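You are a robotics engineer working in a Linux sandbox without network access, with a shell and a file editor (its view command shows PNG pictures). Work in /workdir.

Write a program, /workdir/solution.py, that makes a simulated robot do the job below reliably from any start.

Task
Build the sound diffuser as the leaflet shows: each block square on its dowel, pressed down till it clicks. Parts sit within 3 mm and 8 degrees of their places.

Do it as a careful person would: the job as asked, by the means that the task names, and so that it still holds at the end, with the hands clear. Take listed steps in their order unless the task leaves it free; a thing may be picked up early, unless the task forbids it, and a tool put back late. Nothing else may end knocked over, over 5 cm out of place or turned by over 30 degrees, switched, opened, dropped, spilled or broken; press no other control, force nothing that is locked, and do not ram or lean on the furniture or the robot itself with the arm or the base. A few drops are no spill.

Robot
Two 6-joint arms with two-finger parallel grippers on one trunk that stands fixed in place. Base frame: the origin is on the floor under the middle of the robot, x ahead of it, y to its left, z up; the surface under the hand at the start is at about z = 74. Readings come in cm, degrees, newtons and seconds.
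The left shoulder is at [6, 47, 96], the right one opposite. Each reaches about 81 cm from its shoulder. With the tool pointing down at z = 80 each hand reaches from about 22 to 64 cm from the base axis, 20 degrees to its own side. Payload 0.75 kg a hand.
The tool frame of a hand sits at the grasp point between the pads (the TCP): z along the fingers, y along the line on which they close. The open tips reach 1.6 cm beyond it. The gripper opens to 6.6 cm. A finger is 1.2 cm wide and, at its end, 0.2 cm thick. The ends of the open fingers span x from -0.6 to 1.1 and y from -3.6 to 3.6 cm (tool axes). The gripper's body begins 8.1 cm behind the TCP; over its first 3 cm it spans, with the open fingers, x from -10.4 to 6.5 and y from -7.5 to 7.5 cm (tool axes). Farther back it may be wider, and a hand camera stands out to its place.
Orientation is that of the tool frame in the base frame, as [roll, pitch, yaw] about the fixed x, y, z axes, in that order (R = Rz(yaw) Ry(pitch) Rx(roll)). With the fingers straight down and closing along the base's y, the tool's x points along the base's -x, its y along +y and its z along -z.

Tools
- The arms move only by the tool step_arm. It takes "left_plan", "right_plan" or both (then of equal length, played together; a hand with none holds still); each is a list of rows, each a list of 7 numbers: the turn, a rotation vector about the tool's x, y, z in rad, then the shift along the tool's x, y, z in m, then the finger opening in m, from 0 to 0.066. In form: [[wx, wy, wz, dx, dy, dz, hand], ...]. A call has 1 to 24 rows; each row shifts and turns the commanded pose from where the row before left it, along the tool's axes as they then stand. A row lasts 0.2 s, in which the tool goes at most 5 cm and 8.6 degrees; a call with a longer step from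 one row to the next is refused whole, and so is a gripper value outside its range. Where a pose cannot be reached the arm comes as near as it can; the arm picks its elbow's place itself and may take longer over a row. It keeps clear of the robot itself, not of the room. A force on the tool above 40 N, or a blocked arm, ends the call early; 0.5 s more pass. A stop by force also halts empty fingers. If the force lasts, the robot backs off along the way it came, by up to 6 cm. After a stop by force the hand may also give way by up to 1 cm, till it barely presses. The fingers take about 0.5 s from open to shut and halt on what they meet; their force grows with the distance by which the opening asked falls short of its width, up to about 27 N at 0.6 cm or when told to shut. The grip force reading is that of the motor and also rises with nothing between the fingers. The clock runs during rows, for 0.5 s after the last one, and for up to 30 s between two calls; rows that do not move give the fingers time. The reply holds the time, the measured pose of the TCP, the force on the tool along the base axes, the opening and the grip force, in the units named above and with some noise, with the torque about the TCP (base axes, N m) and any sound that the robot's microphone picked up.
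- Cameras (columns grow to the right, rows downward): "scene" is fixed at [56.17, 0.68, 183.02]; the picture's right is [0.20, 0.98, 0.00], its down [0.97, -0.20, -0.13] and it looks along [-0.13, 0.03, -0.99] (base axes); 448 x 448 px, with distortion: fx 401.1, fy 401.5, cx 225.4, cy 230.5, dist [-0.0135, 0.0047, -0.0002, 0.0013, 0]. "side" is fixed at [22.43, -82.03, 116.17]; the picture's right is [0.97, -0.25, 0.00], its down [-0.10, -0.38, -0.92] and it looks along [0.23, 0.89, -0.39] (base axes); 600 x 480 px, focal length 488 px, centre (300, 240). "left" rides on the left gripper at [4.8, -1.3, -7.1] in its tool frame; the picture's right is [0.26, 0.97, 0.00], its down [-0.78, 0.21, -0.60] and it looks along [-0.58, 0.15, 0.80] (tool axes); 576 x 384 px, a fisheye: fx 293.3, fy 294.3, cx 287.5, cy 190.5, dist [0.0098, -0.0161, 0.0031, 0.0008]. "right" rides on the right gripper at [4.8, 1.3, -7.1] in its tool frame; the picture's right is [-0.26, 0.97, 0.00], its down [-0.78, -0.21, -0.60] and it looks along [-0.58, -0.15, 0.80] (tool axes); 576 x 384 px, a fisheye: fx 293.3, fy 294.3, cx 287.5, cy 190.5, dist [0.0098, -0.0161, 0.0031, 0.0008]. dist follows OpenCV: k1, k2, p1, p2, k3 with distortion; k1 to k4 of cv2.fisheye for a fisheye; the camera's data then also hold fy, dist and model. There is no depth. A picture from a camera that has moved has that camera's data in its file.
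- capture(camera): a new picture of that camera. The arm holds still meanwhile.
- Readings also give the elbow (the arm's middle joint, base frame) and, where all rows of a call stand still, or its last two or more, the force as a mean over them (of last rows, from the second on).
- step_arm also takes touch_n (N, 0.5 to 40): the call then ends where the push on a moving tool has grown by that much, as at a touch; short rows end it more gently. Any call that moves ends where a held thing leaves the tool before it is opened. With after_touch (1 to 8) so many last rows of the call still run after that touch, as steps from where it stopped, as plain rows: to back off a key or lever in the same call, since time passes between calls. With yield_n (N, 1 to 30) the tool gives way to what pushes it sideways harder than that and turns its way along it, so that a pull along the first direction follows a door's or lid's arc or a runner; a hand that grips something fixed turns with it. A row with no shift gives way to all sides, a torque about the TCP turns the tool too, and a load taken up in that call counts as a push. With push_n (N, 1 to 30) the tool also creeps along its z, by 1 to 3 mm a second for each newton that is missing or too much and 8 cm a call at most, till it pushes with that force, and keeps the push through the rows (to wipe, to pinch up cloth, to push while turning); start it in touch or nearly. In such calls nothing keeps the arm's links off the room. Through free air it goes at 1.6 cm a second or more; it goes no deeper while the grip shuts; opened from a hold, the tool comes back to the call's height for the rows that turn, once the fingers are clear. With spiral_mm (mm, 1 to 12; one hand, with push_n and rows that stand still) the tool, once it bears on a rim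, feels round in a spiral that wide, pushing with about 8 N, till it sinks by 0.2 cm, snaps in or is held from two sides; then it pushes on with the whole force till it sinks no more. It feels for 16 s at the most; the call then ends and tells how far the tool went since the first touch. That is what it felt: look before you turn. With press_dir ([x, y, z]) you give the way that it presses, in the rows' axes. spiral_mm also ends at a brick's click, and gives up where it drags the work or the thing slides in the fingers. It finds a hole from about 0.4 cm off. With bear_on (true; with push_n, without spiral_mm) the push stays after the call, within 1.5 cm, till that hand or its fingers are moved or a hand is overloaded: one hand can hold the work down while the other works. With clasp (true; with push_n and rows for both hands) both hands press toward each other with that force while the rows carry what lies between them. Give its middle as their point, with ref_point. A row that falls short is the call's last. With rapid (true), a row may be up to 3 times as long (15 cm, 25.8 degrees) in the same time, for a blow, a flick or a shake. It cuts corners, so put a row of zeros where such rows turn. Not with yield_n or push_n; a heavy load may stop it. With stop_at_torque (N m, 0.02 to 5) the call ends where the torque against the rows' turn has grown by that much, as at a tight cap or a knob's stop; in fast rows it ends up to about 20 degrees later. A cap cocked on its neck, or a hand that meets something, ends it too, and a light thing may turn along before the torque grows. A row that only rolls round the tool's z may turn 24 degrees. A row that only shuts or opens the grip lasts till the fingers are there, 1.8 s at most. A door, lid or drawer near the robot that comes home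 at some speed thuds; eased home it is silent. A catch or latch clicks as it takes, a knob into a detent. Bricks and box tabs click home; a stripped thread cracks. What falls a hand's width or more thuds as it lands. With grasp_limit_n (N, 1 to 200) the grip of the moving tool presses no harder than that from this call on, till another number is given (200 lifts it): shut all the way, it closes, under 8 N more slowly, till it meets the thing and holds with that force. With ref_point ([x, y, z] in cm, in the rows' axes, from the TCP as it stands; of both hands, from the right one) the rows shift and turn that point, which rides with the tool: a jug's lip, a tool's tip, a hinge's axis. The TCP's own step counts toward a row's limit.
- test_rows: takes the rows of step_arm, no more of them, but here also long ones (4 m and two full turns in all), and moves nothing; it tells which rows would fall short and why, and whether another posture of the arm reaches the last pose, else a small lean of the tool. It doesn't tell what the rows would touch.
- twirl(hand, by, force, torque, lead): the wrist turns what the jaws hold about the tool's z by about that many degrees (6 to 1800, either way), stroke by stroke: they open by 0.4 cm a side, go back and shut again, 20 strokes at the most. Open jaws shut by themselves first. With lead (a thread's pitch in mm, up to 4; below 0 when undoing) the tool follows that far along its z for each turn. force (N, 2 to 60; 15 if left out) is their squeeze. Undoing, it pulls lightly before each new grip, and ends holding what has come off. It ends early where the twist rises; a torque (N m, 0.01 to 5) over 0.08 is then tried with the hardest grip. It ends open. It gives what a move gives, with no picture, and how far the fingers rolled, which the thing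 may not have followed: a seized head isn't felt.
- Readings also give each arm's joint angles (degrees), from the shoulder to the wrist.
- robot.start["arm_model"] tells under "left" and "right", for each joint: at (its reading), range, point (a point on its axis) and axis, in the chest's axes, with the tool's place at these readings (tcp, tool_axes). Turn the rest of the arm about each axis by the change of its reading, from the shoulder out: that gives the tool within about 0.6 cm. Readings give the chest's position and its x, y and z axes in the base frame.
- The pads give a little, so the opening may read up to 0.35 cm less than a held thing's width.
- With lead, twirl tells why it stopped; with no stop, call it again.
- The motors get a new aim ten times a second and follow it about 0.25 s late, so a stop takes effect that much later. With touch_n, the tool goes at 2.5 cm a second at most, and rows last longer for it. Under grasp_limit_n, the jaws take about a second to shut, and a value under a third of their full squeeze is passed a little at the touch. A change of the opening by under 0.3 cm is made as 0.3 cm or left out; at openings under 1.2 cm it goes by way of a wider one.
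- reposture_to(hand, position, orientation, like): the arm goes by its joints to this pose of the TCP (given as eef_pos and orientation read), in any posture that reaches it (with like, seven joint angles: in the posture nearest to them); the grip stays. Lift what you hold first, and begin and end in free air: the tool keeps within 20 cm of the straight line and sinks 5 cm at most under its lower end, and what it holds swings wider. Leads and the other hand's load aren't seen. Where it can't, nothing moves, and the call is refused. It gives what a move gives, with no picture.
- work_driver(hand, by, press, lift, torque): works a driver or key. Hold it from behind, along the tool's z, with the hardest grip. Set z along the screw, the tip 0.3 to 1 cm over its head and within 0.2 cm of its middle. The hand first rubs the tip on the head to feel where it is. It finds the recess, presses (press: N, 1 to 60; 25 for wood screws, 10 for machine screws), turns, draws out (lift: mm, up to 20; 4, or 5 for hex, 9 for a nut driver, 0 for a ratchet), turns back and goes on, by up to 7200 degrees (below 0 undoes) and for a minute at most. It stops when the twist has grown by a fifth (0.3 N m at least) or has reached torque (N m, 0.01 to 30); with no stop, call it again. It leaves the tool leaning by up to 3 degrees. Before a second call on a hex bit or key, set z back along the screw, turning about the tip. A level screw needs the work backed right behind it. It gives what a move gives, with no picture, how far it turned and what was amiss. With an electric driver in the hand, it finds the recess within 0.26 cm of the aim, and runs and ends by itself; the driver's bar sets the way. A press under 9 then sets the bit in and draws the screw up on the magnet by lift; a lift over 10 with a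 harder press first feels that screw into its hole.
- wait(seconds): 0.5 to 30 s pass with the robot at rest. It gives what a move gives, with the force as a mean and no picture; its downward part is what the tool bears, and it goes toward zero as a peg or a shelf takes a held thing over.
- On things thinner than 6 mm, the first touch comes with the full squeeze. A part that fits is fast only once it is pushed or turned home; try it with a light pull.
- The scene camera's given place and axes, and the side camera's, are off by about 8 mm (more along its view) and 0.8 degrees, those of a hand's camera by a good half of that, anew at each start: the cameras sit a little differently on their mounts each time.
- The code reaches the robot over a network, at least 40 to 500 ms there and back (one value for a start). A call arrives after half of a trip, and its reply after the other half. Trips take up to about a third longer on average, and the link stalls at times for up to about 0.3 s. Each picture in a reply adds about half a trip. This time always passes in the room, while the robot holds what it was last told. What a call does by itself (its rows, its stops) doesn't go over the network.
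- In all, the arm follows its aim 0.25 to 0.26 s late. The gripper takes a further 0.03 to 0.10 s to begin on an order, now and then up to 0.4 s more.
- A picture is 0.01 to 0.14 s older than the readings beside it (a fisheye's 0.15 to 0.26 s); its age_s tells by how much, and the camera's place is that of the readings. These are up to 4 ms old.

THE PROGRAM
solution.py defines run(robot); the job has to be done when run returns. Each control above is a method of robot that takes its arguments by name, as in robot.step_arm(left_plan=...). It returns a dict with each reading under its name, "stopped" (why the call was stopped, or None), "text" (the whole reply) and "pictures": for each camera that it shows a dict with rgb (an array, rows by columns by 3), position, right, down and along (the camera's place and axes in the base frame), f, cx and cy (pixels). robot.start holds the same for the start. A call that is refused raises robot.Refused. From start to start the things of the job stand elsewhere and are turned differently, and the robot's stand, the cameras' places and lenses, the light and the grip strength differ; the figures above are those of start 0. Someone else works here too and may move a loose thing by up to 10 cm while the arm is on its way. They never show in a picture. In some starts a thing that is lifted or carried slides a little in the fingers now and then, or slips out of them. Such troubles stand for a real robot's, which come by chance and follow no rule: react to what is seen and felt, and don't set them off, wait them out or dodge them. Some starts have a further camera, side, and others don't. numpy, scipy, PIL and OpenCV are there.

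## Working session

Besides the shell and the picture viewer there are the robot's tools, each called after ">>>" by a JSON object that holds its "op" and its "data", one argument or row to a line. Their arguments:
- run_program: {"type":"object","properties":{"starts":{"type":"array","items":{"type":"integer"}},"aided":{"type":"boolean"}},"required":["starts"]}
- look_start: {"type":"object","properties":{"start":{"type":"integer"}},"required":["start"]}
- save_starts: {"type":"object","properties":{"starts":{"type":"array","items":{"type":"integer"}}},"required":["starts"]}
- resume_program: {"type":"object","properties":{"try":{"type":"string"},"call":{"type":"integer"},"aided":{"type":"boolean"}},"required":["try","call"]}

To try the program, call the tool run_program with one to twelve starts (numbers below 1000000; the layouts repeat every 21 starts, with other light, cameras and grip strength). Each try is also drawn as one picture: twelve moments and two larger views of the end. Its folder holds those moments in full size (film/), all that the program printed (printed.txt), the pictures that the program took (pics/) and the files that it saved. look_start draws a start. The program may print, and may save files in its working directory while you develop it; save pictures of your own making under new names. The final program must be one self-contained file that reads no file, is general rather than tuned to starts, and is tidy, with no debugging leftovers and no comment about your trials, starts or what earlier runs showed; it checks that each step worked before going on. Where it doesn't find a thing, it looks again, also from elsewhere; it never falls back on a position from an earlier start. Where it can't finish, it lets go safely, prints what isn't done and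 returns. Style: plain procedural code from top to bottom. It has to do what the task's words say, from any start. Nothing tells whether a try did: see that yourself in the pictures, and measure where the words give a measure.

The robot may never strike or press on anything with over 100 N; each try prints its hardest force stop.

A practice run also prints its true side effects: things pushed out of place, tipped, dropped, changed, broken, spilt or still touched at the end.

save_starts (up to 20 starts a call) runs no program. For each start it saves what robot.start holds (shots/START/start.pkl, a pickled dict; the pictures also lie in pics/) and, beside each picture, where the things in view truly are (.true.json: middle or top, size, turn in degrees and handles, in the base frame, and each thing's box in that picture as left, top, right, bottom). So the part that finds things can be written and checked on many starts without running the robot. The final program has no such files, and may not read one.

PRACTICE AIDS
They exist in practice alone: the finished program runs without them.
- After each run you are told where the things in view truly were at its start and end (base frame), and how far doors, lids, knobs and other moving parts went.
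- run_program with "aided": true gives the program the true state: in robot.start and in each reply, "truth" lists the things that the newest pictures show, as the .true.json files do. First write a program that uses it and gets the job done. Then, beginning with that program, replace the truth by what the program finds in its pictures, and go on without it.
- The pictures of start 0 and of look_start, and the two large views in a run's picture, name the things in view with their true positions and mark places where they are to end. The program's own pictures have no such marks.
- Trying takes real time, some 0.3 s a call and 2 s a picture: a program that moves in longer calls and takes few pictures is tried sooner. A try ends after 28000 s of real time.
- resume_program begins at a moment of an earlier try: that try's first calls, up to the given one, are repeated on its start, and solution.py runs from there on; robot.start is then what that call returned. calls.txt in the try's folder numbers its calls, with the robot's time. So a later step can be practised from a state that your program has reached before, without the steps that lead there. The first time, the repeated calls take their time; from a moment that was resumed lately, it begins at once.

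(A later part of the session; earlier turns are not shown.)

```bash
cd /workdir && ls && wc -l src/*.py && cat build.py && cat drops.py
```

```text
armerr.pkl
build.py
colours.npy
dbg.py
dev.py
drops.py
e2.py
e3.py
e4.py
e5.py
e6.py
e7.py
e8.py
e9.py
eaid.py
ebase.py
ev.py
fitted.pkl
mont.py
pics
postures.py
px13.npy
runs
shots
solution.py
src
src_v1
src_v2
src_v3
start0
sub.py
t1.py
t10.py
t11.py
t12.py
t13.py
t14.py
t15.py
t16.py
t17.py
t18.py
t2.py
t20.py
t21.py
t22.py
t23.py
t24.py
t25.py
t26.py
t27.py
t28.py
t29.py
t3.py
t30.py
t31.py
t32.py
t33.py
t34.py
t35.py
t36.py
t37.py
t4.py
t40.py
t41.py
t42.py
t43.py
t5.py
t6.py
t7.py
t8.py
t9.py
v
    96 src/a_geom.py
   127 src/b_kin.py
   116 src/c_model.py
   353 src/d_vision.py
   138 src/e_motion.py
   229 src/f_find.py
   287 src/g_map.py
   249 src/h_plan.py
   483 src/i_job.py
  2078 total
import sys,glob
args=sys.argv[1:];final='--final' in args
text=''.join(open(f).read() for f in sorted(glob.glob('/workdir/src/*.py')))
if final: text=''.join(l for l in text.splitlines(True) if not l.rstrip().endswith('#dbg'))
else: text+='\n\n'+open('/workdir/dbg.py').read()
for f in args:
    if not f.startswith('--'): text+='\n\n'+open(f).read()
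open('/workdir/solution.py','w').write(text)
compile(text,'solution.py','exec')
# practice only: let the held block go at random moments to exercise the recovery
_send=send
DROP={'rng':None,'n':0}
def send(arm,poses,**options):
    if DROP['rng'] is None: DROP['rng']=np.random.default_rng(int(abs(arm['robot'].start['left_eef_pos'][2])*1000))
    r=DROP['rng']
    lifted=arm['held'] and corners(dict(arm['held'],T=held_pose(arm)))[:,2].min()>TABLE+1.5
    if lifted and arm['opening']==SHUT and DROP['n']<DROP_MAX and r.random()<(DROP_P if len(poses)>6 else DROP_P/40):
        k=int(r.integers(1,len(poses)+1));DROP['n']+=1
        _send(arm,poses[:k])
        say('DROP',arm['held']['kind'],'row',k,'of',len(poses),held_pose(arm)[:3,3],DBG.get('clock'))
        set_fingers(arm,5.2);set_fingers(arm,SHUT);_send(arm,[arm['aim']])
        raise Setback('injected drop')
    return _send(arm,poses,**options)
DROP_P,DROP_MAX=0.3,8
```

```bash
cd /workdir && cat src/a_geom.py src/b_kin.py src/c_model.py
```

```text
import numpy as np
import cv2
from scipy.linalg import block_diag
from scipy.spatial.transform import Rotation

# ---------------------------------------------------------------- geometry (cm, radians)

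EX, EY, EZ = np.eye(3)
RAD = np.pi / 180


def rot(w):
    return cv2.Rodrigues(np.asarray(w, float))[0]


def rotvec(R):
    return Rotation.from_matrix(R).as_rotvec()


def frame(R=None, p=(0, 0, 0)):
    T = np.eye(4)
    if R is not None:
        T[:3, :3] = R
    T[:3, 3] = p
    return T


def inv(T):
    return frame(T[:3, :3].T, -T[:3, :3].T @ T[:3, 3])


def apply(T, P):
    return np.asarray(P) @ T[:3, :3].T + T[:3, 3]


def shifted(T, d):
    return frame(T[:3, :3], T[:3, 3] + d)


def nudged(T, d):
    """T shifted by d[:3] and turned by d[3:] about its own origin, both along the outer axes."""
    return frame(rot(d[3:]) @ T[:3, :3], T[:3, 3] + d[:3])


def gap(A, B):
    """The nudge that takes A to B."""
    return np.r_[B[:3, 3] - A[:3, 3], rotvec(B[:3, :3] @ A[:3, :3].T)]


def unit(v):
    return v / (np.linalg.norm(v, axis=-1, keepdims=True) + 1e-12)


def wrap(a, period=2 * np.pi):
    return (a + period / 2) % period - period / 2


def camera_pose(pic):
    R = np.array([pic["right"], pic["down"], pic["along"]], float).T
    u, _, v = np.linalg.svd(R)
    return frame(u @ v, pic["position"])


def project(pic, P):
    """Pixels of points that are given in the camera's frame."""
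    x, y, z = P[..., 0], P[..., 1], P[..., 2]
    k = pic.get("dist", np.zeros(5))
    if pic.get("model") == "fisheye":
        r = np.hypot(x, y) + 1e-12
        t = np.arctan2(r, z)
        t2 = np.minimum(t * t, 2.5)
        s = t * (1 + t2 * (k[0] + t2 * (k[1] + t2 * (k[2] + t2 * k[3])))) / r
        u, v = x * s, y * s
    else:
        z = np.maximum(z, 1e-3)
        x, y = x / z, y / z
        r2 = np.minimum(x * x + y * y, 2.0)
        s = 1 + r2 * (k[0] + r2 * (k[1] + r2 * k[4]))
        u = x * s + 2 * k[2] * x * y + k[3] * (r2 + 2 * x * x)
        v = y * s + 2 * k[3] * x * y + k[2] * (r2 + 2 * y * y)
    return np.stack([pic["f"] * u + pic["cx"], pic.get("fy", pic["f"]) * v + pic["cy"]], -1)


def rays(pic, uv):
    """Unit rays in the camera's frame through these pixels."""
    c = np.array([pic["cx"], pic["cy"]])
    f = np.array([pic["f"], pic.get("fy", pic["f"])])
    m = (uv - c) / f
    for _ in range(5):
        if pic.get("model") == "fisheye":
            t = np.linalg.norm(m, axis=-1, keepdims=True) + 1e-12
            d = np.concatenate([m / t * np.sin(t), np.cos(t)], -1)
        else:
            d = unit(np.concatenate([m, np.ones_like(m[..., :1])], -1))
        m = m + (uv - project(pic, d)) / f
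    return d


# ---------------------------------------------------------------- arm kinematics

HANDS = ("left", "right")


def rz(a):
    c, s, o = np.cos(a), np.sin(a), np.zeros_like(a)
    return np.stack([c, -s, o, s, c, o, o, o, o + 1], -1).reshape(np.shape(a) + (3, 3))


def ry(a):
    c, s, o = np.cos(a), np.sin(a), np.zeros_like(a)
    return np.stack([c, o, s, o, o + 1, o, -s, o, c], -1).reshape(np.shape(a) + (3, 3))


def frames(R, p):
    T = np.zeros(np.broadcast_shapes(np.shape(R)[:-2], np.shape(p)[:-1]) + (4, 4))
    T[..., :3, :3], T[..., :3, 3], T[..., 3, 3] = R, p, 1
    return T


def learn_arm(start, hand):
    m = start["arm_model"][hand]
    p = np.array(m["point"], float)
    upper = p[3] - p[1]
    moving = [0, 1, 3, 4, 5, 6]
    return {
        "name": hand,
        "sign": np.sign(m["axis"][0][2]),
        "shoulder": p[1] + start["chest position"],
        "upper": np.linalg.norm(upper),
        "crook": np.arctan2(np.hypot(*upper[:2]), upper[2]) - m["at"][1] * RAD,
        "fore": np.linalg.norm(p[5] - p[3]),
        "hand": np.linalg.norm(np.array(m["tcp"]) - p[5]),
        "range": np.array(m["range"], float)[moving] * RAD,
    }


def links(arm, q):
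    """Elbow, wrist and tool frame for joint angles q (any number of sets)."""
    q = np.asarray(q, float)
    s = arm["sign"]
    base = rz(s * q[..., 0])
    elbow = arm["shoulder"] + arm["upper"] * (base @ ry(q[..., 1] + arm["crook"]))[..., 2]
    fore = base @ ry(q[..., 1] + q[..., 2])
    wrist = elbow + arm["fore"] * fore[..., 2]
    R = fore @ rz(s * q[..., 3]) @ ry(q[..., 4]) @ rz(s * q[..., 5])
    return elbow, wrist, frames(R, wrist + arm["hand"] * R[..., 2])


def forward(arm, q):
    return links(arm, q)[2]


def inverse(arm, T):
    """Joint angles for tool frames T (elbow up, wrist bent down); the arm is straight where T is too far."""
    s, a, b = arm["sign"], arm["upper"], arm["fore"]
    w = T[..., :3, 3] - arm["hand"] * T[..., :3, 2] - arm["shoulder"]
    d = np.linalg.norm(w, axis=-1)
    dd = np.clip(d, 5, a + b - 0.01)
    aim = np.arctan2(np.hypot(w[..., 0], w[..., 1]), w[..., 2])
    up = aim - np.arccos((a * a + dd * dd - b * b) / (2 * a * dd))
    fore = aim + np.arccos((b * b + dd * dd - a * a) / (2 * b * dd))
    swing = np.arctan2(w[..., 1], w[..., 0])
    M = np.swapaxes(rz(swing) @ ry(fore), -1, -2) @ T[..., :3, :3]
    q = np.stack([s * swing, up - arm["crook"], fore - up + arm["crook"],
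                  s * np.arctan2(M[..., 1, 2], M[..., 0, 2]),
                  np.arccos(np.clip(M[..., 2, 2], -1, 1)),
                  s * np.arctan2(M[..., 2, 1], -M[..., 2, 0])], -1)
    return q


def read_pose(reply, hand):
    R = Rotation.from_euler("xyz", reply[hand + "_orientation"], degrees=True).as_matrix()
    return frame(R, reply[hand + "_eef_pos"])


def pointing(p, heading=0.0, tilt=0.0, roll=0.0):
    """Tool frame at p whose fingers lean from straight down toward the heading; the camera trails them."""
    return frames(rz(np.asarray(heading, float)) @ ry(np.pi - np.asarray(tilt, float))
                  @ rz(np.asarray(roll, float)), p)


def jacobian(arm, q):
    T = forward(arm, q)
    return np.array([gap(T, U) for U in forward(arm, q + 1e-5 * np.eye(6))]).T / 1e-5


# The readings miss the true pose by: joint offsets, sag, play, a shift of the arm's base, one of the tool
# and a rest that holds only near one posture. These are their spreads.
FLAWS = np.r_[np.r_[np.full(6, 2.5), 1, 0.3, 0.4, 2, 2, 2, np.full(6, 0.2)] * RAD,
              0.3, 0.3, 0.6, np.full(3, 0.3 * RAD), np.repeat([0.15, 0.5 * RAD, 0.08, 0.25 * RAD], 3)]


def joint_error(arm, q, flaws):
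    elbow, wrist, T = links(arm, q + 1e-5 * np.r_[np.zeros((1, 6)), np.eye(6)])
    energy = 0.08 * elbow[:, 2] + 0.07 * wrist[:, 2] + 0.08 * (T[:, 2, 3] - 10 * T[:, 2, 2] - T[:, 2, 0])
    return flaws[:6] + flaws[6:12] * (energy[1:] - energy[0]) / 1e-5 + flaws[12:18] * arm["sense"]


def mounts(arm, flaws):
    base = nudged(frame(None, arm["shoulder"]), flaws[18:24]) @ frame(None, -arm["shoulder"])
    return base, nudged(np.eye(4), flaws[24:30] + flaws[30:])


def true_pose(arm, q=None, flaws=None):
    """Where the tool truly is at these readings of the joints."""
    q, flaws = arm["q"] if q is None else q, arm["flaws"] if flaws is None else flaws
    base, tool = mounts(arm, flaws)
    return base @ forward(arm, q + joint_error(arm, q, flaws)) @ tool


def joints_for(arm, T, near=None):
    """The readings at which the tool truly is at T; for many T, the error is taken near one posture."""
    base, tool = mounts(arm, arm["flaws"])
    q = inverse(arm, inv(base) @ T @ inv(tool))
    return q - joint_error(arm, q - arm["flaws"][:6] if near is None else near, arm["flaws"])


def room(arm, q):
    """How far (degrees) a posture is from the joints' ends, a straight elbow and a straight wrist."""
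    ends = np.minimum(q - arm["range"][:, 0], arm["range"][:, 1] - q).min(-1) - 2 * RAD
    elbow = q[..., 2] + min(0, arm["flaws"][2]) - arm["crook"] - 14 * RAD
    wrist = q[..., 4] + min(0, arm["flaws"][4]) - 14 * RAD
    return np.minimum(ends, np.minimum(elbow, wrist)) / RAD


# ---------------------------------------------------------------- the things of the job

SIDE = 4.0
LENGTH = {"cream": 2.5, "orange": 5.0, "teal": 7.5, "brown": 10.0}
BOARD_SIDE, BOARD_THICK, PITCH = 19.0, 1.2, 4.2
DOWEL_RADIUS, DOWEL_HEIGHT = 0.38, 1.3
TABLE = 74.0

# The leaflet's view from above, hangers at the top; its steps go from the lowest blocks to the tallest.
PLAN = (("teal", "cream", "brown", "orange"),
        ("orange", "brown", None, "teal"),
        ("brown", "orange", "teal", "cream"),
        ("cream", "teal", "cream", "orange"))
CELLS = [(r, c) for r in range(4) for c in range(4) if PLAN[r][c]]

# The leaflet leans on its stand; its seven figures: across, up, half width, half height.
LEAFLET_HALF, LEAFLET_LEAN = np.array([0.1, 21.2, 15.1]), 30 * RAD
FIGURES = ((15.3, 18.8, 3.8, 3.3), (5.2, 18.8, 3.8, 3.3), (-4.9, 18.8, 3.8, 3.3), (-15.1, 18.4, 3.6, 3.3),
           (15.2, 5.3, 3.6, 3.3), (2.5, 6.7, 4.8, 4.5), (-12.6, 5.8, 4.6, 4.5))

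QUARTERS = frames(rz(np.arange(4) * np.pi / 2), np.zeros(3))
RIDGES = np.array([(i, i + d) for d in (1, 2, 4) for i in range(8) if not i & d])

# One finger as two convex pieces: tool x, distance outward from its pad, tool z.
FINGER = (np.array([[0.85, 0, 1.6], [-0.05, 0, 1.6], [0.85, 0.25, 1.6], [2.1, 0.55, -3.3], [2.1, 2.4, -3.3],
                    [-1.5, 0.5, -5.3], [-1.5, 2.5, -5.3], [2.1, 2.6, -5.3]]),
          np.array([[2.1, 0.55, -3.3], [2.1, 2.6, -3.3], [3.0, 0.65, -4.0], [3.0, 2.7, -4.0], [3.2, 0.7, -4.9],
                    [3.2, 2.8, -4.9], [2.4, 0.7, -7.0], [2.4, 3.5, -7.0], [-1.5, 0.5, -5.3], [-1.7, 0.5, -7.5],
                    [-1.7, 3.5, -7.5]]))
KNUCKLE = np.array([[-2.1, 0.6, -3.2], [-2.1, 2.5, -3.2], [-2.3, 0.6, -5.0], [-2.3, 2.7, -5.0]])
TIP, PAD = np.array([0.85, 0.05, 1.6]), np.array([0.35, 0, 0.8])

# Points on the rest of the hand: rail, camera, the bracket opposite it, and wrist.
HAND = np.array([[x, y, z] for x in (-2.6, 2.6) for y in np.linspace(-7.6, 7.6, 7) for z in (-8, -11.2)]
                + [[x, y, z] for x, z in ((3.6, -7.2), (5.6, -6.4), (6.7, -7.8), (6.7, -11), (-5, -8.3), (-7.6, -8.6),
                                          (-10.3, -9.5), (-11.2, -11.8), (-9, -13.5)) for y in (-2.8, 0, 2.8)]
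                + [[4.6 * np.cos(a), 4.6 * np.sin(a), z] for a in np.arange(8) * np.pi / 4 for z in (-14, -18, -22)])


def make_block(kind, T):
    """A block's frame sits at its middle, with z from its hole to its top."""
    return {"kind": kind, "T": T, "half": np.array([SIDE, SIDE, LENGTH[kind]]) / 2, "level": True}


def make_board(T):
    """The board's frame sits at the middle of its plate, with x toward the hangers."""
    return {"kind": "board", "T": T, "half": np.array([BOARD_SIDE, BOARD_SIDE, BOARD_THICK]) / 2, "level": True}


def dowel_foot(cell):
    return np.array([(1.5 - cell[0]) * PITCH, (1.5 - cell[1]) * PITCH, BOARD_THICK / 2])


def seat_pose(board, cell, yaw=0.0):
    """Where a block's frame belongs when the block is home on this cell's dowel."""
    return board["T"] @ frame(rz(yaw), dowel_foot(cell) + EZ * LENGTH[PLAN[cell[0]][cell[1]]] / 2)


def resting(kind, posture):
    """A block's frame over the origin when it stands, lies or stands on its head."""
    height = SIDE / 2 if posture == "lies" else LENGTH[kind] / 2
    return frame(ry({"stands": 0.0, "lies": np.pi / 2, "inverted": np.pi}[posture]), EZ * (TABLE + height))


def on_leaflet(across, up):
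    return frame(ry(LEAFLET_LEAN), EZ * TABLE) @ frame(None, [0, across, up])


def corners(body):
    return apply(body["T"], CORNERS * body["half"])


def outline(body):
    """Points along all edges of a box."""
    ends, share = corners(body)[RIDGES], np.linspace(0, 1, 5)[:, None, None]
    return (ends[:, 0] * share + ends[:, 1] * (1 - share)).reshape(-1, 3)


def collides(body, others):
    """Whether a box reaches well into the table or into other boxes."""
    P = apply(body["T"], (np.indices((5, 5, 5)).reshape(3, -1).T / 2 - 1) * (body["half"] - 0.45))
    return P[:, 2].min() < TABLE - 0.2 or any((abs(apply(inv(b["T"]), P)) < b["half"]).all(1).any() for b in others)


def named_like(T, old):
    """Of the eight frames that describe a block at T, the one nearest to the old one."""
    return max(np.r_[T @ QUARTERS, T @ frame(ry(np.pi)) @ QUARTERS], key=lambda U: (U * old)[:3, :3].sum())


def hand_points(opening):
    tip, rest = FINGER
    finger = np.r_[tip, rest[2:], KNUCKLE, tip[[0, 1, 2, 2]] * 0.75 + tip[[3, 5, 4, 6]] * 0.25,
                   tip[[0, 1, 2, 2]] * 0.45 + tip[[3, 5, 4, 6]] * 0.55]
    return np.r_[on_finger(finger, 1, opening), on_finger(finger, -1, opening), HAND]


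def on_finger(points, side, opening):
    return (points + [0, opening / 2, 0]) * [1, side, 1]


def cast(origin, dirs, bodies):
    """Distance along each ray to the first body or the table, and that body's index (-1: none)."""
    with np.errstate(divide="ignore", invalid="ignore"):
        best = np.where(dirs[:, 2] < -1e-3, (TABLE - origin[2]) / dirs[:, 2], 1e4) + 0.3
        index = np.full(len(dirs), -1)
        for i, b in enumerate(bodies):
            R = b["T"][:3, :3]
            o, d = (origin - b["T"][:3, 3]) @ R, dirs @ R
            t1, t2 = (-b["half"] - o) / d, (b["half"] - o) / d
            near, far = np.minimum(t1, t2).max(1), np.maximum(t1, t2).min(1)
            hit = (near < far) & (near > 0) & (near < best)
            best[hit], index[hit] = near[hit], i
    return np.where(index < 0, best - 0.3, best), index
```

```bash
cd /workdir && cat src/d_vision.py src/e_motion.py
```

```text
# ---------------------------------------------------------------- pictures: colours

KINDS = ("other", "board", "cream", "orange", "teal", "brown")

# Lightness, redness and blueness (logarithms, against the table's grey) in light, glare and shade:
# kind, share, mean, spread.
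COLOURS = (
    ("other", 1.0, (0.0, 0.0, 0.0), (0.15, 0.025, 0.03)),
    ("other", 0.6, (-0.35, 0.0, 0.01), (0.25, 0.025, 0.035)),
    ("other", 0.4, (0.08, -0.15, -0.08), (0.12, 0.035, 0.03)),
    ("other", 0.2, (-0.3, -0.15, -0.06), (0.2, 0.04, 0.04)),
    ("other", 0.5, (-1.1, 0.0, 0.07), (0.5, 0.05, 0.06)),
    ("other", 0.2, (0.45, 0.0, -0.06), (0.15, 0.018, 0.022)),
    ("other", 0.05, (-0.2, 0.0, -0.1), (0.8, 0.4, 0.4)),
    ("board", 1.0, (0.17, 0.17, -0.28), (0.18, 0.03, 0.06)),
    ("board", 0.3, (0.2, 0.11, -0.26), (0.08, 0.04, 0.04)),
    ("board", 0.25, (-0.2, 0.125, -0.14), (0.25, 0.02, 0.045)),
    ("board", 0.3, (-0.5, 0.22, -0.29), (0.3, 0.04, 0.09)),
    ("cream", 0.7, (0.44, 0.03, -0.18), (0.12, 0.035, 0.035)),
    ("cream", 0.4, (0.36, -0.08, -0.07), (0.08, 0.04, 0.08)),
    ("cream", 0.4, (-0.3, 0.09, -0.19), (0.3, 0.03, 0.035)),
    ("orange", 1.0, (-0.11, 0.48, -0.42), (0.2, 0.07, 0.1)),
    ("orange", 0.4, (0.03, 0.36, -0.34), (0.12, 0.05, 0.07)),
    ("orange", 0.2, (-0.5, 0.44, -0.23), (0.35, 0.045, 0.06)),
    ("orange", 0.7, (-0.9, 0.56, -0.49), (0.3, 0.07, 0.13)),
    ("teal", 1.0, (0.06, -0.55, 0.02), (0.22, 0.12, 0.035)),
    ("teal", 0.7, (-0.7, -0.55, 0.04), (0.3, 0.13, 0.04)),
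    ("brown", 1.0, (-0.5, 0.22, -0.02), (0.2, 0.05, 0.04)),
    ("brown", 0.7, (-1.25, 0.26, -0.03), (0.28, 0.055, 0.05)),
)


def tones(rgb):
    v = np.log(rgb.astype(np.float32) + 6)
    return np.stack([v[..., 1], v[..., 0] - v[..., 1], v[..., 2] - v[..., 1]], -1)


def table_tone(pic, cam):
    """The grey of the table top: the commonest dull colour where the table must be."""
    h, w = pic["rgb"].shape[:2]
    uv = np.stack(np.meshgrid(np.arange(2, w, 4), np.arange(2, h, 4)), -1).reshape(-1, 2)
    d = rays(pic, uv.astype(float)) @ cam[:3, :3].T
    P = cam[:3, 3] + d * ((TABLE - cam[2, 3]) / np.minimum(d[:, 2:], -1e-3))
    c = tones(cv2.blur(pic["rgb"], (3, 3)))[uv[:, 1], uv[:, 0]]
    dull = (c[:, 0] > 4.2) & (abs(c[:, 1] - 0.06) < 0.14) & (abs(c[:, 2] + 0.1) < 0.2)
    inside = dull & (abs(P[:, 0] - 44) < 17) & (abs(P[:, 1] - 12) < 36)
    c = c[inside] if inside.sum() > 50 else c[dull]
    some = c[::max(1, len(c) // 300)]
    close = (np.abs(some[:, None] - c[None]) < (0.25, 0.025, 0.03)).all(-1)
    return np.median(c[close[close.sum(1).argmax()]], 0)


def classify(rgb, grey):
    """For each pixel, how likely it shows each of KINDS; where red is overexposed, it may be redder than it looks."""
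    t, clipped = tones(rgb) - np.float32(grey), rgb[..., 0] > 246
    t[..., 2] -= 0.08 * t[..., 0]
    p = np.full(t.shape[:2] + (len(KINDS),), 1e-6, np.float32)
    for kind, share, mean, width in COLOURS:
        z = (t - np.float32(mean)) / np.float32(width)
        z[clipped, 1] = np.maximum(z[clipped, 1] + 0.7, 0)
        weight = np.where(clipped, width[1] / 0.05, 1).astype(np.float32) * np.float32(share / np.prod(width))
        p[..., KINDS.index(kind)] += weight / (1 + np.einsum("ijk,ijk->ij", z, z) / 8) ** 5.5
    return p / p.sum(-1, keepdims=True)


def finger_mask(pic, mount, opening):
    mask = np.zeros(pic["rgb"].shape[:2], np.uint8)
    share = np.linspace(0, 1, 5)[:, None, None, None]
    for side in (-1, 1):
        for piece in FINGER:
            P = on_finger(piece, side, opening)
            P = (P[:, None] * share + P[None] * (1 - share)).reshape(-1, 3)
            cv2.fillConvexPoly(mask, cv2.convexHull(np.int32(project(pic, apply(inv(mount), P)).round())), 1)
    v, u = np.indices(mask.shape)
    mask[np.hypot(u - pic["cx"], v - pic["cy"]) > 1.04 * pic["f"]] = 1
    return cv2.dilate(mask, np.ones((5, 5), np.uint8))


def make_view(pic, rig, mount, grey, opening=None):
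    """A picture with the pose of what carries the camera (rig) and the camera's place on it (mount)."""
    h, w = pic["rgb"].shape[:2]
    step = 2 if opening is None else 3
    mask = np.zeros((h, w), np.uint8) if opening is None else finger_mask(pic, mount, opening)
    soft = np.sqrt(cv2.GaussianBlur(pic["rgb"].astype(np.float32), (0, 0), 0.6) + 4)
    return {"pic": pic, "rig": rig, "mount": mount, "mask": mask, "soft": soft,
            "kinds": classify(cv2.GaussianBlur(pic["rgb"].astype(np.float32), (0, 0), 0.7), grey),
            "light": np.log(soft[..., 1] ** 2 + 2) - grey[0], "step": step,
            "grid": np.stack(np.meshgrid(np.arange(0.0, w, step), np.arange(0.0, h, step)), -1)}


def eye_of(view):
    return (view["rig"] @ view["mount"])[:3, 3]


def hide(view, P, margin):
    """Mask what the hull of these points covers."""
    hull = cv2.convexHull(np.int32(pixels(view, P).clip(-3000, 3000).round()))
    cv2.fillConvexPoly(view["mask"], hull, 1)
    cv2.polylines(view["mask"], [hull], True, 1, 2 * margin + 1)


def pixels(view, P):
    return project(view["pic"], apply(inv(view["rig"] @ view["mount"]), P))


def in_sight(view, uv, margin=2):
    h, w = view["mask"].shape
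    ok = (uv[..., 0] >= margin) & (uv[..., 0] < w - 1 - margin) & (uv[..., 1] >= margin) & (uv[..., 1] < h - 1 - margin)
    u, v = np.clip(uv[..., 0] + 0.5, 0, w - 1).astype(int), np.clip(uv[..., 1] + 0.5, 0, h - 1).astype(int)
    return ok & (view["mask"][v, u] == 0)


def sample(image, uv):
    flat = uv.reshape(-1, 2).astype(np.float32)
    n = len(flat)
    grid = np.zeros((n // 512 + 1, 512, 2), np.float32)
    grid.reshape(-1, 2)[:n] = flat
    layers = image.reshape(image.shape[:2] + (-1,))
    out = [cv2.remap(np.ascontiguousarray(layers[..., i:i + 3]), grid, None, cv2.INTER_LINEAR,
                     borderMode=cv2.BORDER_REPLICATE).reshape(grid.shape[0] * 512, -1)[:n]
           for i in range(0, layers.shape[2], 3)]
    return np.concatenate(out, 1).reshape(uv.shape[:-1] + image.shape[2:])


def trace(view, uv, bodies):
    """What the model shows at these pixels: the points hit and their bodies."""
    cam = view["rig"] @ view["mount"]
    d = rays(view["pic"], uv) @ cam[:3, :3].T
    t, index = cast(cam[:3, 3], d, bodies)
    return cam[:3, 3] + d * t[:, None], index


def kind_numbers(bodies):
    return np.array([KINDS.index(b["kind"]) if b["kind"] in KINDS else 0 for b in bodies] + [0])


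# ---------------------------------------------------------------- pictures: fitting the model's edges

def box_edges(view, body, spacing):
    """Points along a box's edges that face the camera: place, direction, outward direction, whether outline."""
    eye = apply(inv(body["T"]), eye_of(view))
    half, out = body["half"], []
    for a in range(3):
        i, j = (a + 1) % 3, (a + 2) % 3
        for si in (-1, 1):
            for sj in (-1, 1):
                lean = np.array([si * eye[i] - half[i], sj * eye[j] - half[j]])
                if lean.max() <= 0:
                    continue
                mid = np.zeros(3)
                mid[i], mid[j] = si * half[i], sj * half[j]
                scale = view["pic"]["f"] / np.linalg.norm(eye - mid)
                thin = lean / np.linalg.norm(eye - mid) * 2 * half[[j, i]] * scale
                if thin.min() > 0 and thin.min() < 3:
                    continue
                length = 2 * half[a] * scale * np.sqrt(1 - unit(eye - mid)[a] ** 2)
                n = int(np.clip(length / spacing, 2, 40))
                P = mid + np.outer((np.arange(n) + 0.5) / n * 1.8 - 0.9, np.eye(3)[a] * half[a])
                outward = np.sign(mid)
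                out.append(np.c_[P, np.tile(np.r_[np.eye(3)[a], outward, lean.min() <= 0], (n, 1))])
    return np.concatenate(out) if out else np.zeros((0, 10))


def dowel_edges(view, board):
    eye = apply(inv(board["T"]), eye_of(view))
    out = []
    for cell in CELLS:
        foot = dowel_foot(cell)
        if view["pic"]["f"] * DOWEL_RADIUS / np.linalg.norm(eye - foot) < 2.5:
            continue
        toward = np.arctan2(*(eye - foot)[1::-1])
        for a in toward + np.arange(8) * np.pi / 4:
            n = np.array([np.cos(a), np.sin(a), 0])
            out.append(np.r_[foot + DOWEL_RADIUS * n + DOWEL_HEIGHT * EZ, np.cross(EZ, n), n, 2])
        if np.hypot(*(eye - foot)[:2]) > 0.45 * eye[2]:
            for a in (toward - np.pi / 2, toward + np.pi / 2):
                n = np.array([np.cos(a), np.sin(a), 0])
                out += [np.r_[foot + DOWEL_RADIUS * n + z * DOWEL_HEIGHT * EZ, EZ, n, 3] for z in (0.35, 0.7)]
    return np.array(out).reshape(-1, 10)


def visible_edges(view, bodies, chosen, spacing):
    """The chosen bodies' edge points that nothing hides, with the kinds expected on their two sides."""
    cam = view["rig"] @ view["mount"]
    local, owner = [np.zeros((0, 10))], []
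    for i in chosen:
        e = box_edges(view, bodies[i], spacing)
        if bodies[i]["kind"] == "board":
            e = np.r_[e, dowel_edges(view, bodies[i])]
        local.append(e)
        owner += [i] * len(e)
    local, owner = np.concatenate(local), np.array(owner, int)
    T = np.array([b["T"] for b in bodies])[owner]
    P = np.einsum("nij,nj->ni", T[:, :3, :3], local[:, :3]) + T[:, :3, 3]
    uv = pixels(view, P)
    keep = in_sight(view, uv, 3) & ((P - cam[:3, 3]) @ cam[:3, 2] > 1)
    local, owner, T, P, uv = local[keep], owner[keep], T[keep], P[keep], uv[keep]
    along = unit(pixels(view, P + 0.01 * np.einsum("nij,nj->ni", T[:, :3, :3], local[:, 3:6])) - uv)
    normal = along[:, ::-1] * [1, -1]
    outward = pixels(view, P + 0.01 * np.einsum("nij,nj->ni", T[:, :3, :3], local[:, 6:9])) - uv
    normal *= np.where((outward * normal).sum(1) < 0, -1, 1)[:, None]
    distance = np.linalg.norm(P - cam[:3, 3], axis=1)
    keep = np.ones(len(P), bool)
    behind = []
    for step in (-2.5, 0.0, 2.5):
        Q, index = trace(view, uv + step * normal, bodies)
        nearer = np.linalg.norm(Q - cam[:3, 3], axis=1) < distance - 0.25
        keep &= ~(nearer & (index != owner) & (index >= 0)) & in_sight(view, uv + step * normal)
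        behind.append(index)
    kinds = kind_numbers(bodies)
    edges = {"local": local[:, :3], "type": local[:, 9], "owner": owner, "uv": uv, "normal": normal,
             "inside": kinds[owner], "outside": kinds[behind[2]], "clear": (behind[2] < 0) | (behind[2] == owner)}
    return {k: v[keep] for k, v in edges.items()}


def edge_strengths(view, edges, reach):
    """How much each place along an edge point's normal looks like that edge."""
    steps = np.arange(-reach - 3, reach + 4)
    line = edges["uv"][:, None] + steps[None, :, None] * edges["normal"][:, None]
    side = edges["normal"][:, None, ::-1] * [1, -1] * np.where(edges["type"] < 2, 1.3, 0.5)[:, None, None]
    colour = sample(view["soft"], np.stack([line - side, line, line + side])).mean(0)
    change = colour[:, 4:-2] - colour[:, 2:-4]
    light = change.mean(-1)
    strength = np.sqrt(light ** 2 + 6 * ((change - light[..., None]) ** 2).mean(-1))
    kinds = sample(view["kinds"], line)
    board, cream = kinds[..., 1].copy(), kinds[..., 2].copy()
    kinds[..., 1] += cream * np.where(edges["outside"] == 2, 0.4, 0.8)[:, None]
    kinds[..., 2] += board * np.where(edges["outside"] == 1, 0.55, 0.8)[:, None]
    own = np.take_along_axis(kinds, edges["inside"][:, None, None], 2)[..., 0]
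    inner, outer = np.maximum(own[:, :-6], own[:, 1:-5]), np.minimum(own[:, 6:], own[:, 5:-1])
    outline = ((edges["type"] == 1) & (edges["outside"] != edges["inside"]))[:, None]
    likely = np.where(outline, (0.1 + inner) * (1.1 - outer), (0.1 + inner) * (0.1 + np.maximum(own[:, 6:], own[:, 5:-1])))
    likely = np.where((edges["type"] == 3)[:, None] & (light < 0), 0, likely)
    seen = in_sight(view, line)
    return strength, likely * (seen[:, :-6] & seen[:, 3:-3] & seen[:, 6:])


def find_edges(view, edges, reach):
    """The offset of the best picture edge along each normal, and a weight for it."""
    strength, likely = edge_strengths(view, edges, reach + 1)
    peak = (strength[:, 1:-1] >= strength[:, :-2]) & (strength[:, 1:-1] > strength[:, 2:])
    steps = np.arange(-reach, reach + 1)
    quality = peak * likely[:, 1:-1] * strength[:, 1:-1] ** 2 / (strength[:, 1:-1] ** 2 + 0.5 ** 2)
    k = (quality * np.sqrt(strength[:, 1:-1]) * np.exp(-(steps / reach) ** 2)).argmax(1)
    n = np.arange(len(k))
    a, b, c = strength[n, k], strength[n, k + 1], strength[n, k + 2]
    return steps[k] + np.clip(0.5 * (a - c) / np.minimum(a - 2 * b + c, -1e-6), -0.5, 0.5), np.minimum(quality[n, k], 1)


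def spread(shift, turn):
    """Covariance of a pose from its spreads (cm and degrees; one number or three each)."""
    return np.diag(np.r_[np.ones(3) * shift, np.ones(3) * turn * RAD] ** 2 + 1e-10)


def fit(view, bodies, free, prior, reaches=(10, 7, 5, 3, 2, 2), start=None):
    """Move the rig and the free bodies (their indices) till the model's edges lie on the picture's.

    The prior is the covariance of their nudges. Returns the picture's pull on the nudges, its information
    matrix, and for each body how many edge points were in sight and how many were found."""
    rig0, poses0 = view["rig"], [bodies[i]["T"] for i in free]
    y, pull, told, tally = np.zeros(len(prior)), np.zeros(len(prior)), np.zeros(prior.shape), np.zeros((len(bodies), 2))
    if start is not None:
        y[:6] = gap(rig0, start)
    slot = np.zeros(len(bodies), int)
    slot[free] = np.arange(len(free))

    def settle():
        view["rig"] = nudged(rig0, y[:6])
        for k, i in enumerate(free):
            bodies[i]["T"] = nudged(poses0[k], y[6 + 6 * k:12 + 6 * k])

    settle()
    for reach in reaches:
        edges = visible_edges(view, bodies, free, 6)
        owner, normal = edges["owner"], edges["normal"]
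        if len(owner) == 0:
            break
        offset, weight = find_edges(view, edges, reach)
        goal = edges["uv"] + offset[:, None] * normal
        weight *= np.where(edges["type"] == 0, 0.5, 1.0)
        for _ in range(3):
            T = np.array([b["T"] for b in bodies])[owner]
            P = np.einsum("nij,nj->ni", T[:, :3, :3], edges["local"]) + T[:, :3, 3]
            uv = pixels(view, P + 1e-3 * np.r_[np.zeros((1, 3)), np.eye(3)][:, None])
            miss, g = ((goal - uv[0]) * normal).sum(1), ((uv[1:] - uv[0]) * normal).sum(2).T / 1e-3
            J = np.zeros((len(P), len(free) + 1, 6))
            J[:, 0] = -np.c_[g, np.cross(P - view["rig"][:3, 3], g)]
            J[np.arange(len(P)), slot[owner] + 1] = np.c_[g, np.cross(P - T[:, :3, 3], g)]
            J = J.reshape(len(P), -1)
            w = weight / (1 + (miss / (0.3 * reach)) ** 2) / max(1.1, reach / 3) ** 2
            told = J.T @ (J * w[:, None])
            pull = np.linalg.solve(np.eye(len(y)) + told @ prior, J.T @ (w * miss) + told @ y)
            y = prior @ pull
            settle()
        good = (abs(miss) < 1.2) & (weight > 0.1)
        tally = np.stack([np.bincount(owner, None, len(bodies)), np.bincount(owner, good, len(bodies))], 1)
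        view["edges"] = (uv[0], goal, good)  #dbg
    return pull, told, tally


def rough_rig(view, bodies, cov, rounds=5):
    """The rig's pose at which the model's colours best cover the picture's, by a shrinking random search."""
    rng = np.random.default_rng(0)
    h, w = view["mask"].shape
    step = 8 if view["pic"].get("model") == "fisheye" else 4
    uv = np.stack(np.meshgrid(np.arange(2, w, step), np.arange(2, h, step)), -1).reshape(-1, 2).astype(float)
    rig0, best = view["rig"], np.zeros(6)
    cov = cov + 1e-10 * np.eye(6)
    root, info = np.linalg.cholesky(cov), np.linalg.inv(cov)
    gain = np.log((view["kinds"] + 0.1) / (view["kinds"][..., :1] + 0.1)) * (1 - view["mask"][..., None].astype(np.float32))
    for k in range(rounds):
        P, index = trace(dict(view, rig=nudged(rig0, best)), uv, bodies)
        kind = kind_numbers(bodies)[index]
        P, kind = P[kind > 0], kind[kind > 0]
        if len(P) < 5:
            break
        share = np.where(kind == 1, 0.4, 1.0)
        smooth = cv2.blur(gain, (1 + 2 * max(0, 4 - k),) * 2)
        tries = best + np.r_[np.zeros((1, 6)), rng.normal(size=(120, 6)) @ root.T * 0.55 ** k]
        cams = np.array([inv(nudged(rig0, d) @ view["mount"]) for d in tries])
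        at = project(view["pic"], P @ cams[:, :3, :3].transpose(0, 2, 1) + cams[:, None, :3, 3]).round().astype(int)
        value = smooth[at[..., 1].clip(0, h - 1), at[..., 0].clip(0, w - 1), kind] @ share
        best = tries[np.argmax(value - 2 * np.einsum("ni,ij,nj->n", tries, info, tries))]
    return nudged(rig0, best)


def find_mount(pics, mount, opening):
    """The hand camera's true place, from where the two fingertips show in pictures of different ground."""
    light = cv2.GaussianBlur(np.max([p["rgb"].max(-1) for p in pics], 0).astype(np.float32), (0, 0), 0.7)
    light = cv2.resize(light, None, fx=4, fy=4, interpolation=cv2.INTER_LINEAR)
    pic, A, b = pics[0], [np.eye(3) * 0.03], [mount[:3, 3] * 0.03]
    for side in (-1, 1):
        tip = on_finger(TIP, side, opening)
        uv = project(pic, apply(inv(mount), tip))
        ahead = unit(project(pic, apply(inv(mount), tip + [0.2, -0.15 * side, 1])) - uv)
        corner = np.maximum(np.int32((uv - 70) * 4), 0)
        patch = light[corner[1]:corner[1] + 560, corner[0]:corner[0] + 560]
        low, high = np.percentile(patch, (4, 70))
        dark = cv2.morphologyEx(np.uint8(patch < low + min(0.4 * (high - low), 45)), cv2.MORPH_OPEN, np.ones((5, 5)))
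        _, label, stats, _ = cv2.connectedComponentsWithStats(dark)
        if len(stats) < 2:
            return mount
        v, u = np.nonzero(label == 1 + stats[1:, cv2.CC_STAT_AREA].argmax())
        found = (np.c_[u, v] + corner + 0.5) / 4 - 0.5
        found = found[np.argsort(found @ ahead)[-6:]].mean(0) + 1.5 * ahead
        DBG.setdefault('tips', []).append(found)  #dbg
        d = mount[:3, :3] @ rays(pic, found)
        A.append(np.eye(3) - np.outer(d, d))
        b.append(A[-1] @ tip)
    place = np.linalg.lstsq(np.concatenate(A), np.concatenate(b), rcond=None)[0]
    return frame(mount[:3, :3], place) if np.linalg.norm(place - mount[:3, 3]) < 3 else mount


# ---------------------------------------------------------------- moving an arm

STIFFNESS = np.array([100, 255, 400, 60, 120, 50.0])
FRICTION = np.array([0.18, 1.22, 0.41, 0.18, 0.22, 0.30]) * RAD
DROOP = np.array([0.05, 0.60, -0.20, 0.0, 0.20, 0.05]) * RAD
WIDE_OPEN = 6.6


class Setback(Exception):
    """A step did not work out; the job goes on from a new look at things."""


def take_arm(robot, hand):
    arm = learn_arm(robot.start, hand)
    T = read_pose(robot.start, hand)
    arm.update(robot=robot, aim=T, q=inverse(arm, T), sense=np.zeros(6), flaws=np.zeros(len(FLAWS)),
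               friction=FRICTION, droop=DROOP, opening=WIDE_OPEN, width=WIDE_OPEN, force=np.zeros(3),
               held=None, clicks=0, way=0.0, in_step=True,
               nominal_mount=inv(T) @ camera_pose(robot.start["pictures"][hand]))
    arm["mount"] = arm["nominal_mount"]
    return arm


def note_pose(arm, T):
    q = inverse(arm, T)
    arm["sense"] = np.clip(arm["sense"] + (q - arm["q"]) / (0.3 * RAD), -1, 1)
    arm["way"] += np.abs(q - arm["q"]).max()
    arm["q"] = q


def note_reply(arm, reply):
    hand = arm["name"]
    note_pose(arm, read_pose(reply, hand))
    arm["width"], arm["force"] = reply[hand + "_opening"], np.array(reply[hand + "_contact_force"])
    heard = [line for line in reply["text"].split("\n") if line.startswith("heard")]
    arm["clicks"] += any("snap" in line or "click" in line for line in heard)
    DBG['clock'] = reply['clock']  #dbg
    if heard: say('      %s' % heard)  #dbg


def send(arm, poses, **options):
    """Command these tool poses, a row each or more where they lie too far apart."""
    rows = []
    for goal in poses:
        first, way = arm["aim"], gap(arm["aim"], goal)
        n = int(max(np.linalg.norm(way[:3]) / 4.8, np.linalg.norm(way[3:]) / (8.3 * RAD))) + 1
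        for k in range(1, n + 1):
            pose = nudged(first, way * k / n)
            step = inv(arm["aim"]) @ pose
            rows.append(np.r_[rotvec(step[:3, :3]), step[:3, 3] / 100, min(arm["opening"] / 100, 0.066)].tolist())
            arm["aim"] = pose
    for k in range(0, len(rows), 24):
        reply = arm["robot"].step_arm(**{arm["name"] + "_plan": rows[k:k + 24]}, **options)
        note_reply(arm, reply)
        if reply["stopped"] or "out of reach" in reply["text"]:
            say('      STOP', [x for x in reply['text'].split('\n') if not x.startswith(('left_', 'right_', 'chest'))])  #dbg
            arm["aim"], arm["in_step"] = read_pose(reply, arm["name"]), False
            if not options:
                raise Setback("the %s arm was stopped" % arm["name"])


def follow(arm, path, rest=0, learn=True):
    """Take the joints along a path, each aimed past its friction on the side to which it goes."""
    path = np.array(path)
    side = np.clip(np.diff(np.r_[[arm["q"]], path], axis=0) / (0.01 * RAD), -1, 1)
    side *= np.clip(np.abs(path - arm["q"]).max(0) / (0.05 * RAD), 0, 1)
    moved = np.abs(path[-1] - (path[-3] if len(path) > 2 else arm["q"])) > 0.1 * RAD
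    aims = list(forward(arm, path - arm["droop"] + arm["friction"] * side))
    send(arm, aims + aims[-1:] * rest)
    dump(what='follow', hand=arm['name'], goal=path[-1], q=arm['q'], side=side[-1], moved=moved, droop=arm['droop'], friction=arm['friction'], learn=learn, n=len(path))  #dbg
    if learn:
        miss = np.clip(arm["q"] - path[-1], -0.8 * RAD, 0.8 * RAD) * moved
        arm["droop"] = DROOP + np.clip(arm["droop"] + 0.45 * miss - DROOP, -1.5 * RAD, 1.5 * RAD)
        arm["friction"] = np.clip(arm["friction"] - 0.08 * miss * side[-1], 0.5 * FRICTION, 1.6 * FRICTION)


def paced(arm, corners, pace):
    """Rows along straight lines through these postures, slower at the two ends."""
    corners = np.array(corners)
    share = np.linspace(0, len(corners) - 1, 40 * (len(corners) - 1) + 1)
    dense = np.stack([np.interp(share, np.arange(len(corners)), c) for c in corners.T], 1)
    T = forward(arm, dense)
    shift = np.linalg.norm(np.diff(T[:, :3, 3], axis=0), axis=1)
    turn = np.linalg.norm(np.diff(T[:, :3, :3], axis=0), axis=(1, 2)) / np.sqrt(2)
    cost = np.max([shift / pace, turn / (7.5 * RAD), np.abs(np.diff(dense, axis=0)).max(1) / (9 * RAD)], 0)
    cost = np.r_[0, np.cumsum(cost + 1e-9)]
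    n = int(cost[-1] + 0.6) + 2
    speed = np.minimum(1, np.minimum((np.arange(n) + 1) * 0.5, (n - np.arange(n)) ** 2 * 0.2))
    return np.stack([np.interp(np.cumsum(speed) / speed.sum() * cost[-1], cost, c) for c in dense.T], 1)


def line(arm, A, B, spacing=1.0):
    """Postures along the straight way from the true pose A to B, without the first."""
    way = gap(A, B)
    n = int(max(np.linalg.norm(way[:3]) / spacing, np.linalg.norm(way[3:]) / (4 * RAD))) + 1
    return np.array([joints_for(arm, nudged(A, way * k / n)) for k in range(1, n + 1)])


def glide(arm, T, pace=1.0, rest=0, learn=True):
    path = line(arm, true_pose(arm), T, pace)
    if room(arm, path).min() < -4:
        raise Setback("a pose is out of the %s arm's reach" % arm["name"])
    if pace > 0.7:
        before = path[-2] if len(path) > 1 else arm["q"]
        path = np.r_[path[:-1], [0.3 * before + 0.7 * path[-1]], path[-1:]]
    follow(arm, path, rest, learn)


def set_fingers(arm, opening):
    arm["opening"] = opening
    send(arm, [arm["aim"]])


def bear_down(arm, newtons):
    """From where the tool bears on something, aim the soft joints so that it presses straight down."""
    lever = -jacobian(arm, arm["q"])[2] / 100
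    aim = arm["q"] - arm["droop"] + newtons * lever / STIFFNESS + arm["friction"] * np.clip(lever * 20, -1, 1)
    now = inverse(arm, arm["aim"])
    send(arm, forward(arm, np.array([(now + aim) / 2, aim, aim])))


def ease_off(arm):
    send(arm, [forward(arm, arm["q"] - arm["droop"])] * 2)


def get_in_step(arm):
    """After a stop, give the robot a whole pose again, so that the rows start from a known one."""
    T = forward(arm, arm["q"] - arm["droop"])
    angles = Rotation.from_matrix(T[:3, :3]).as_euler("xyz", degrees=True)
    try:
        reply = arm["robot"].reposture_to(hand=arm["name"], position=T[:3, 3].tolist(), orientation=angles.tolist(),
                                          like=np.insert(arm["q"] / RAD, 2, 0).tolist())
    except arm["robot"].Refused:
        return
    note_reply(arm, reply)
    arm["aim"], arm["in_step"] = read_pose(reply, arm["name"]) if reply["stopped"] else T, not reply["stopped"]
```

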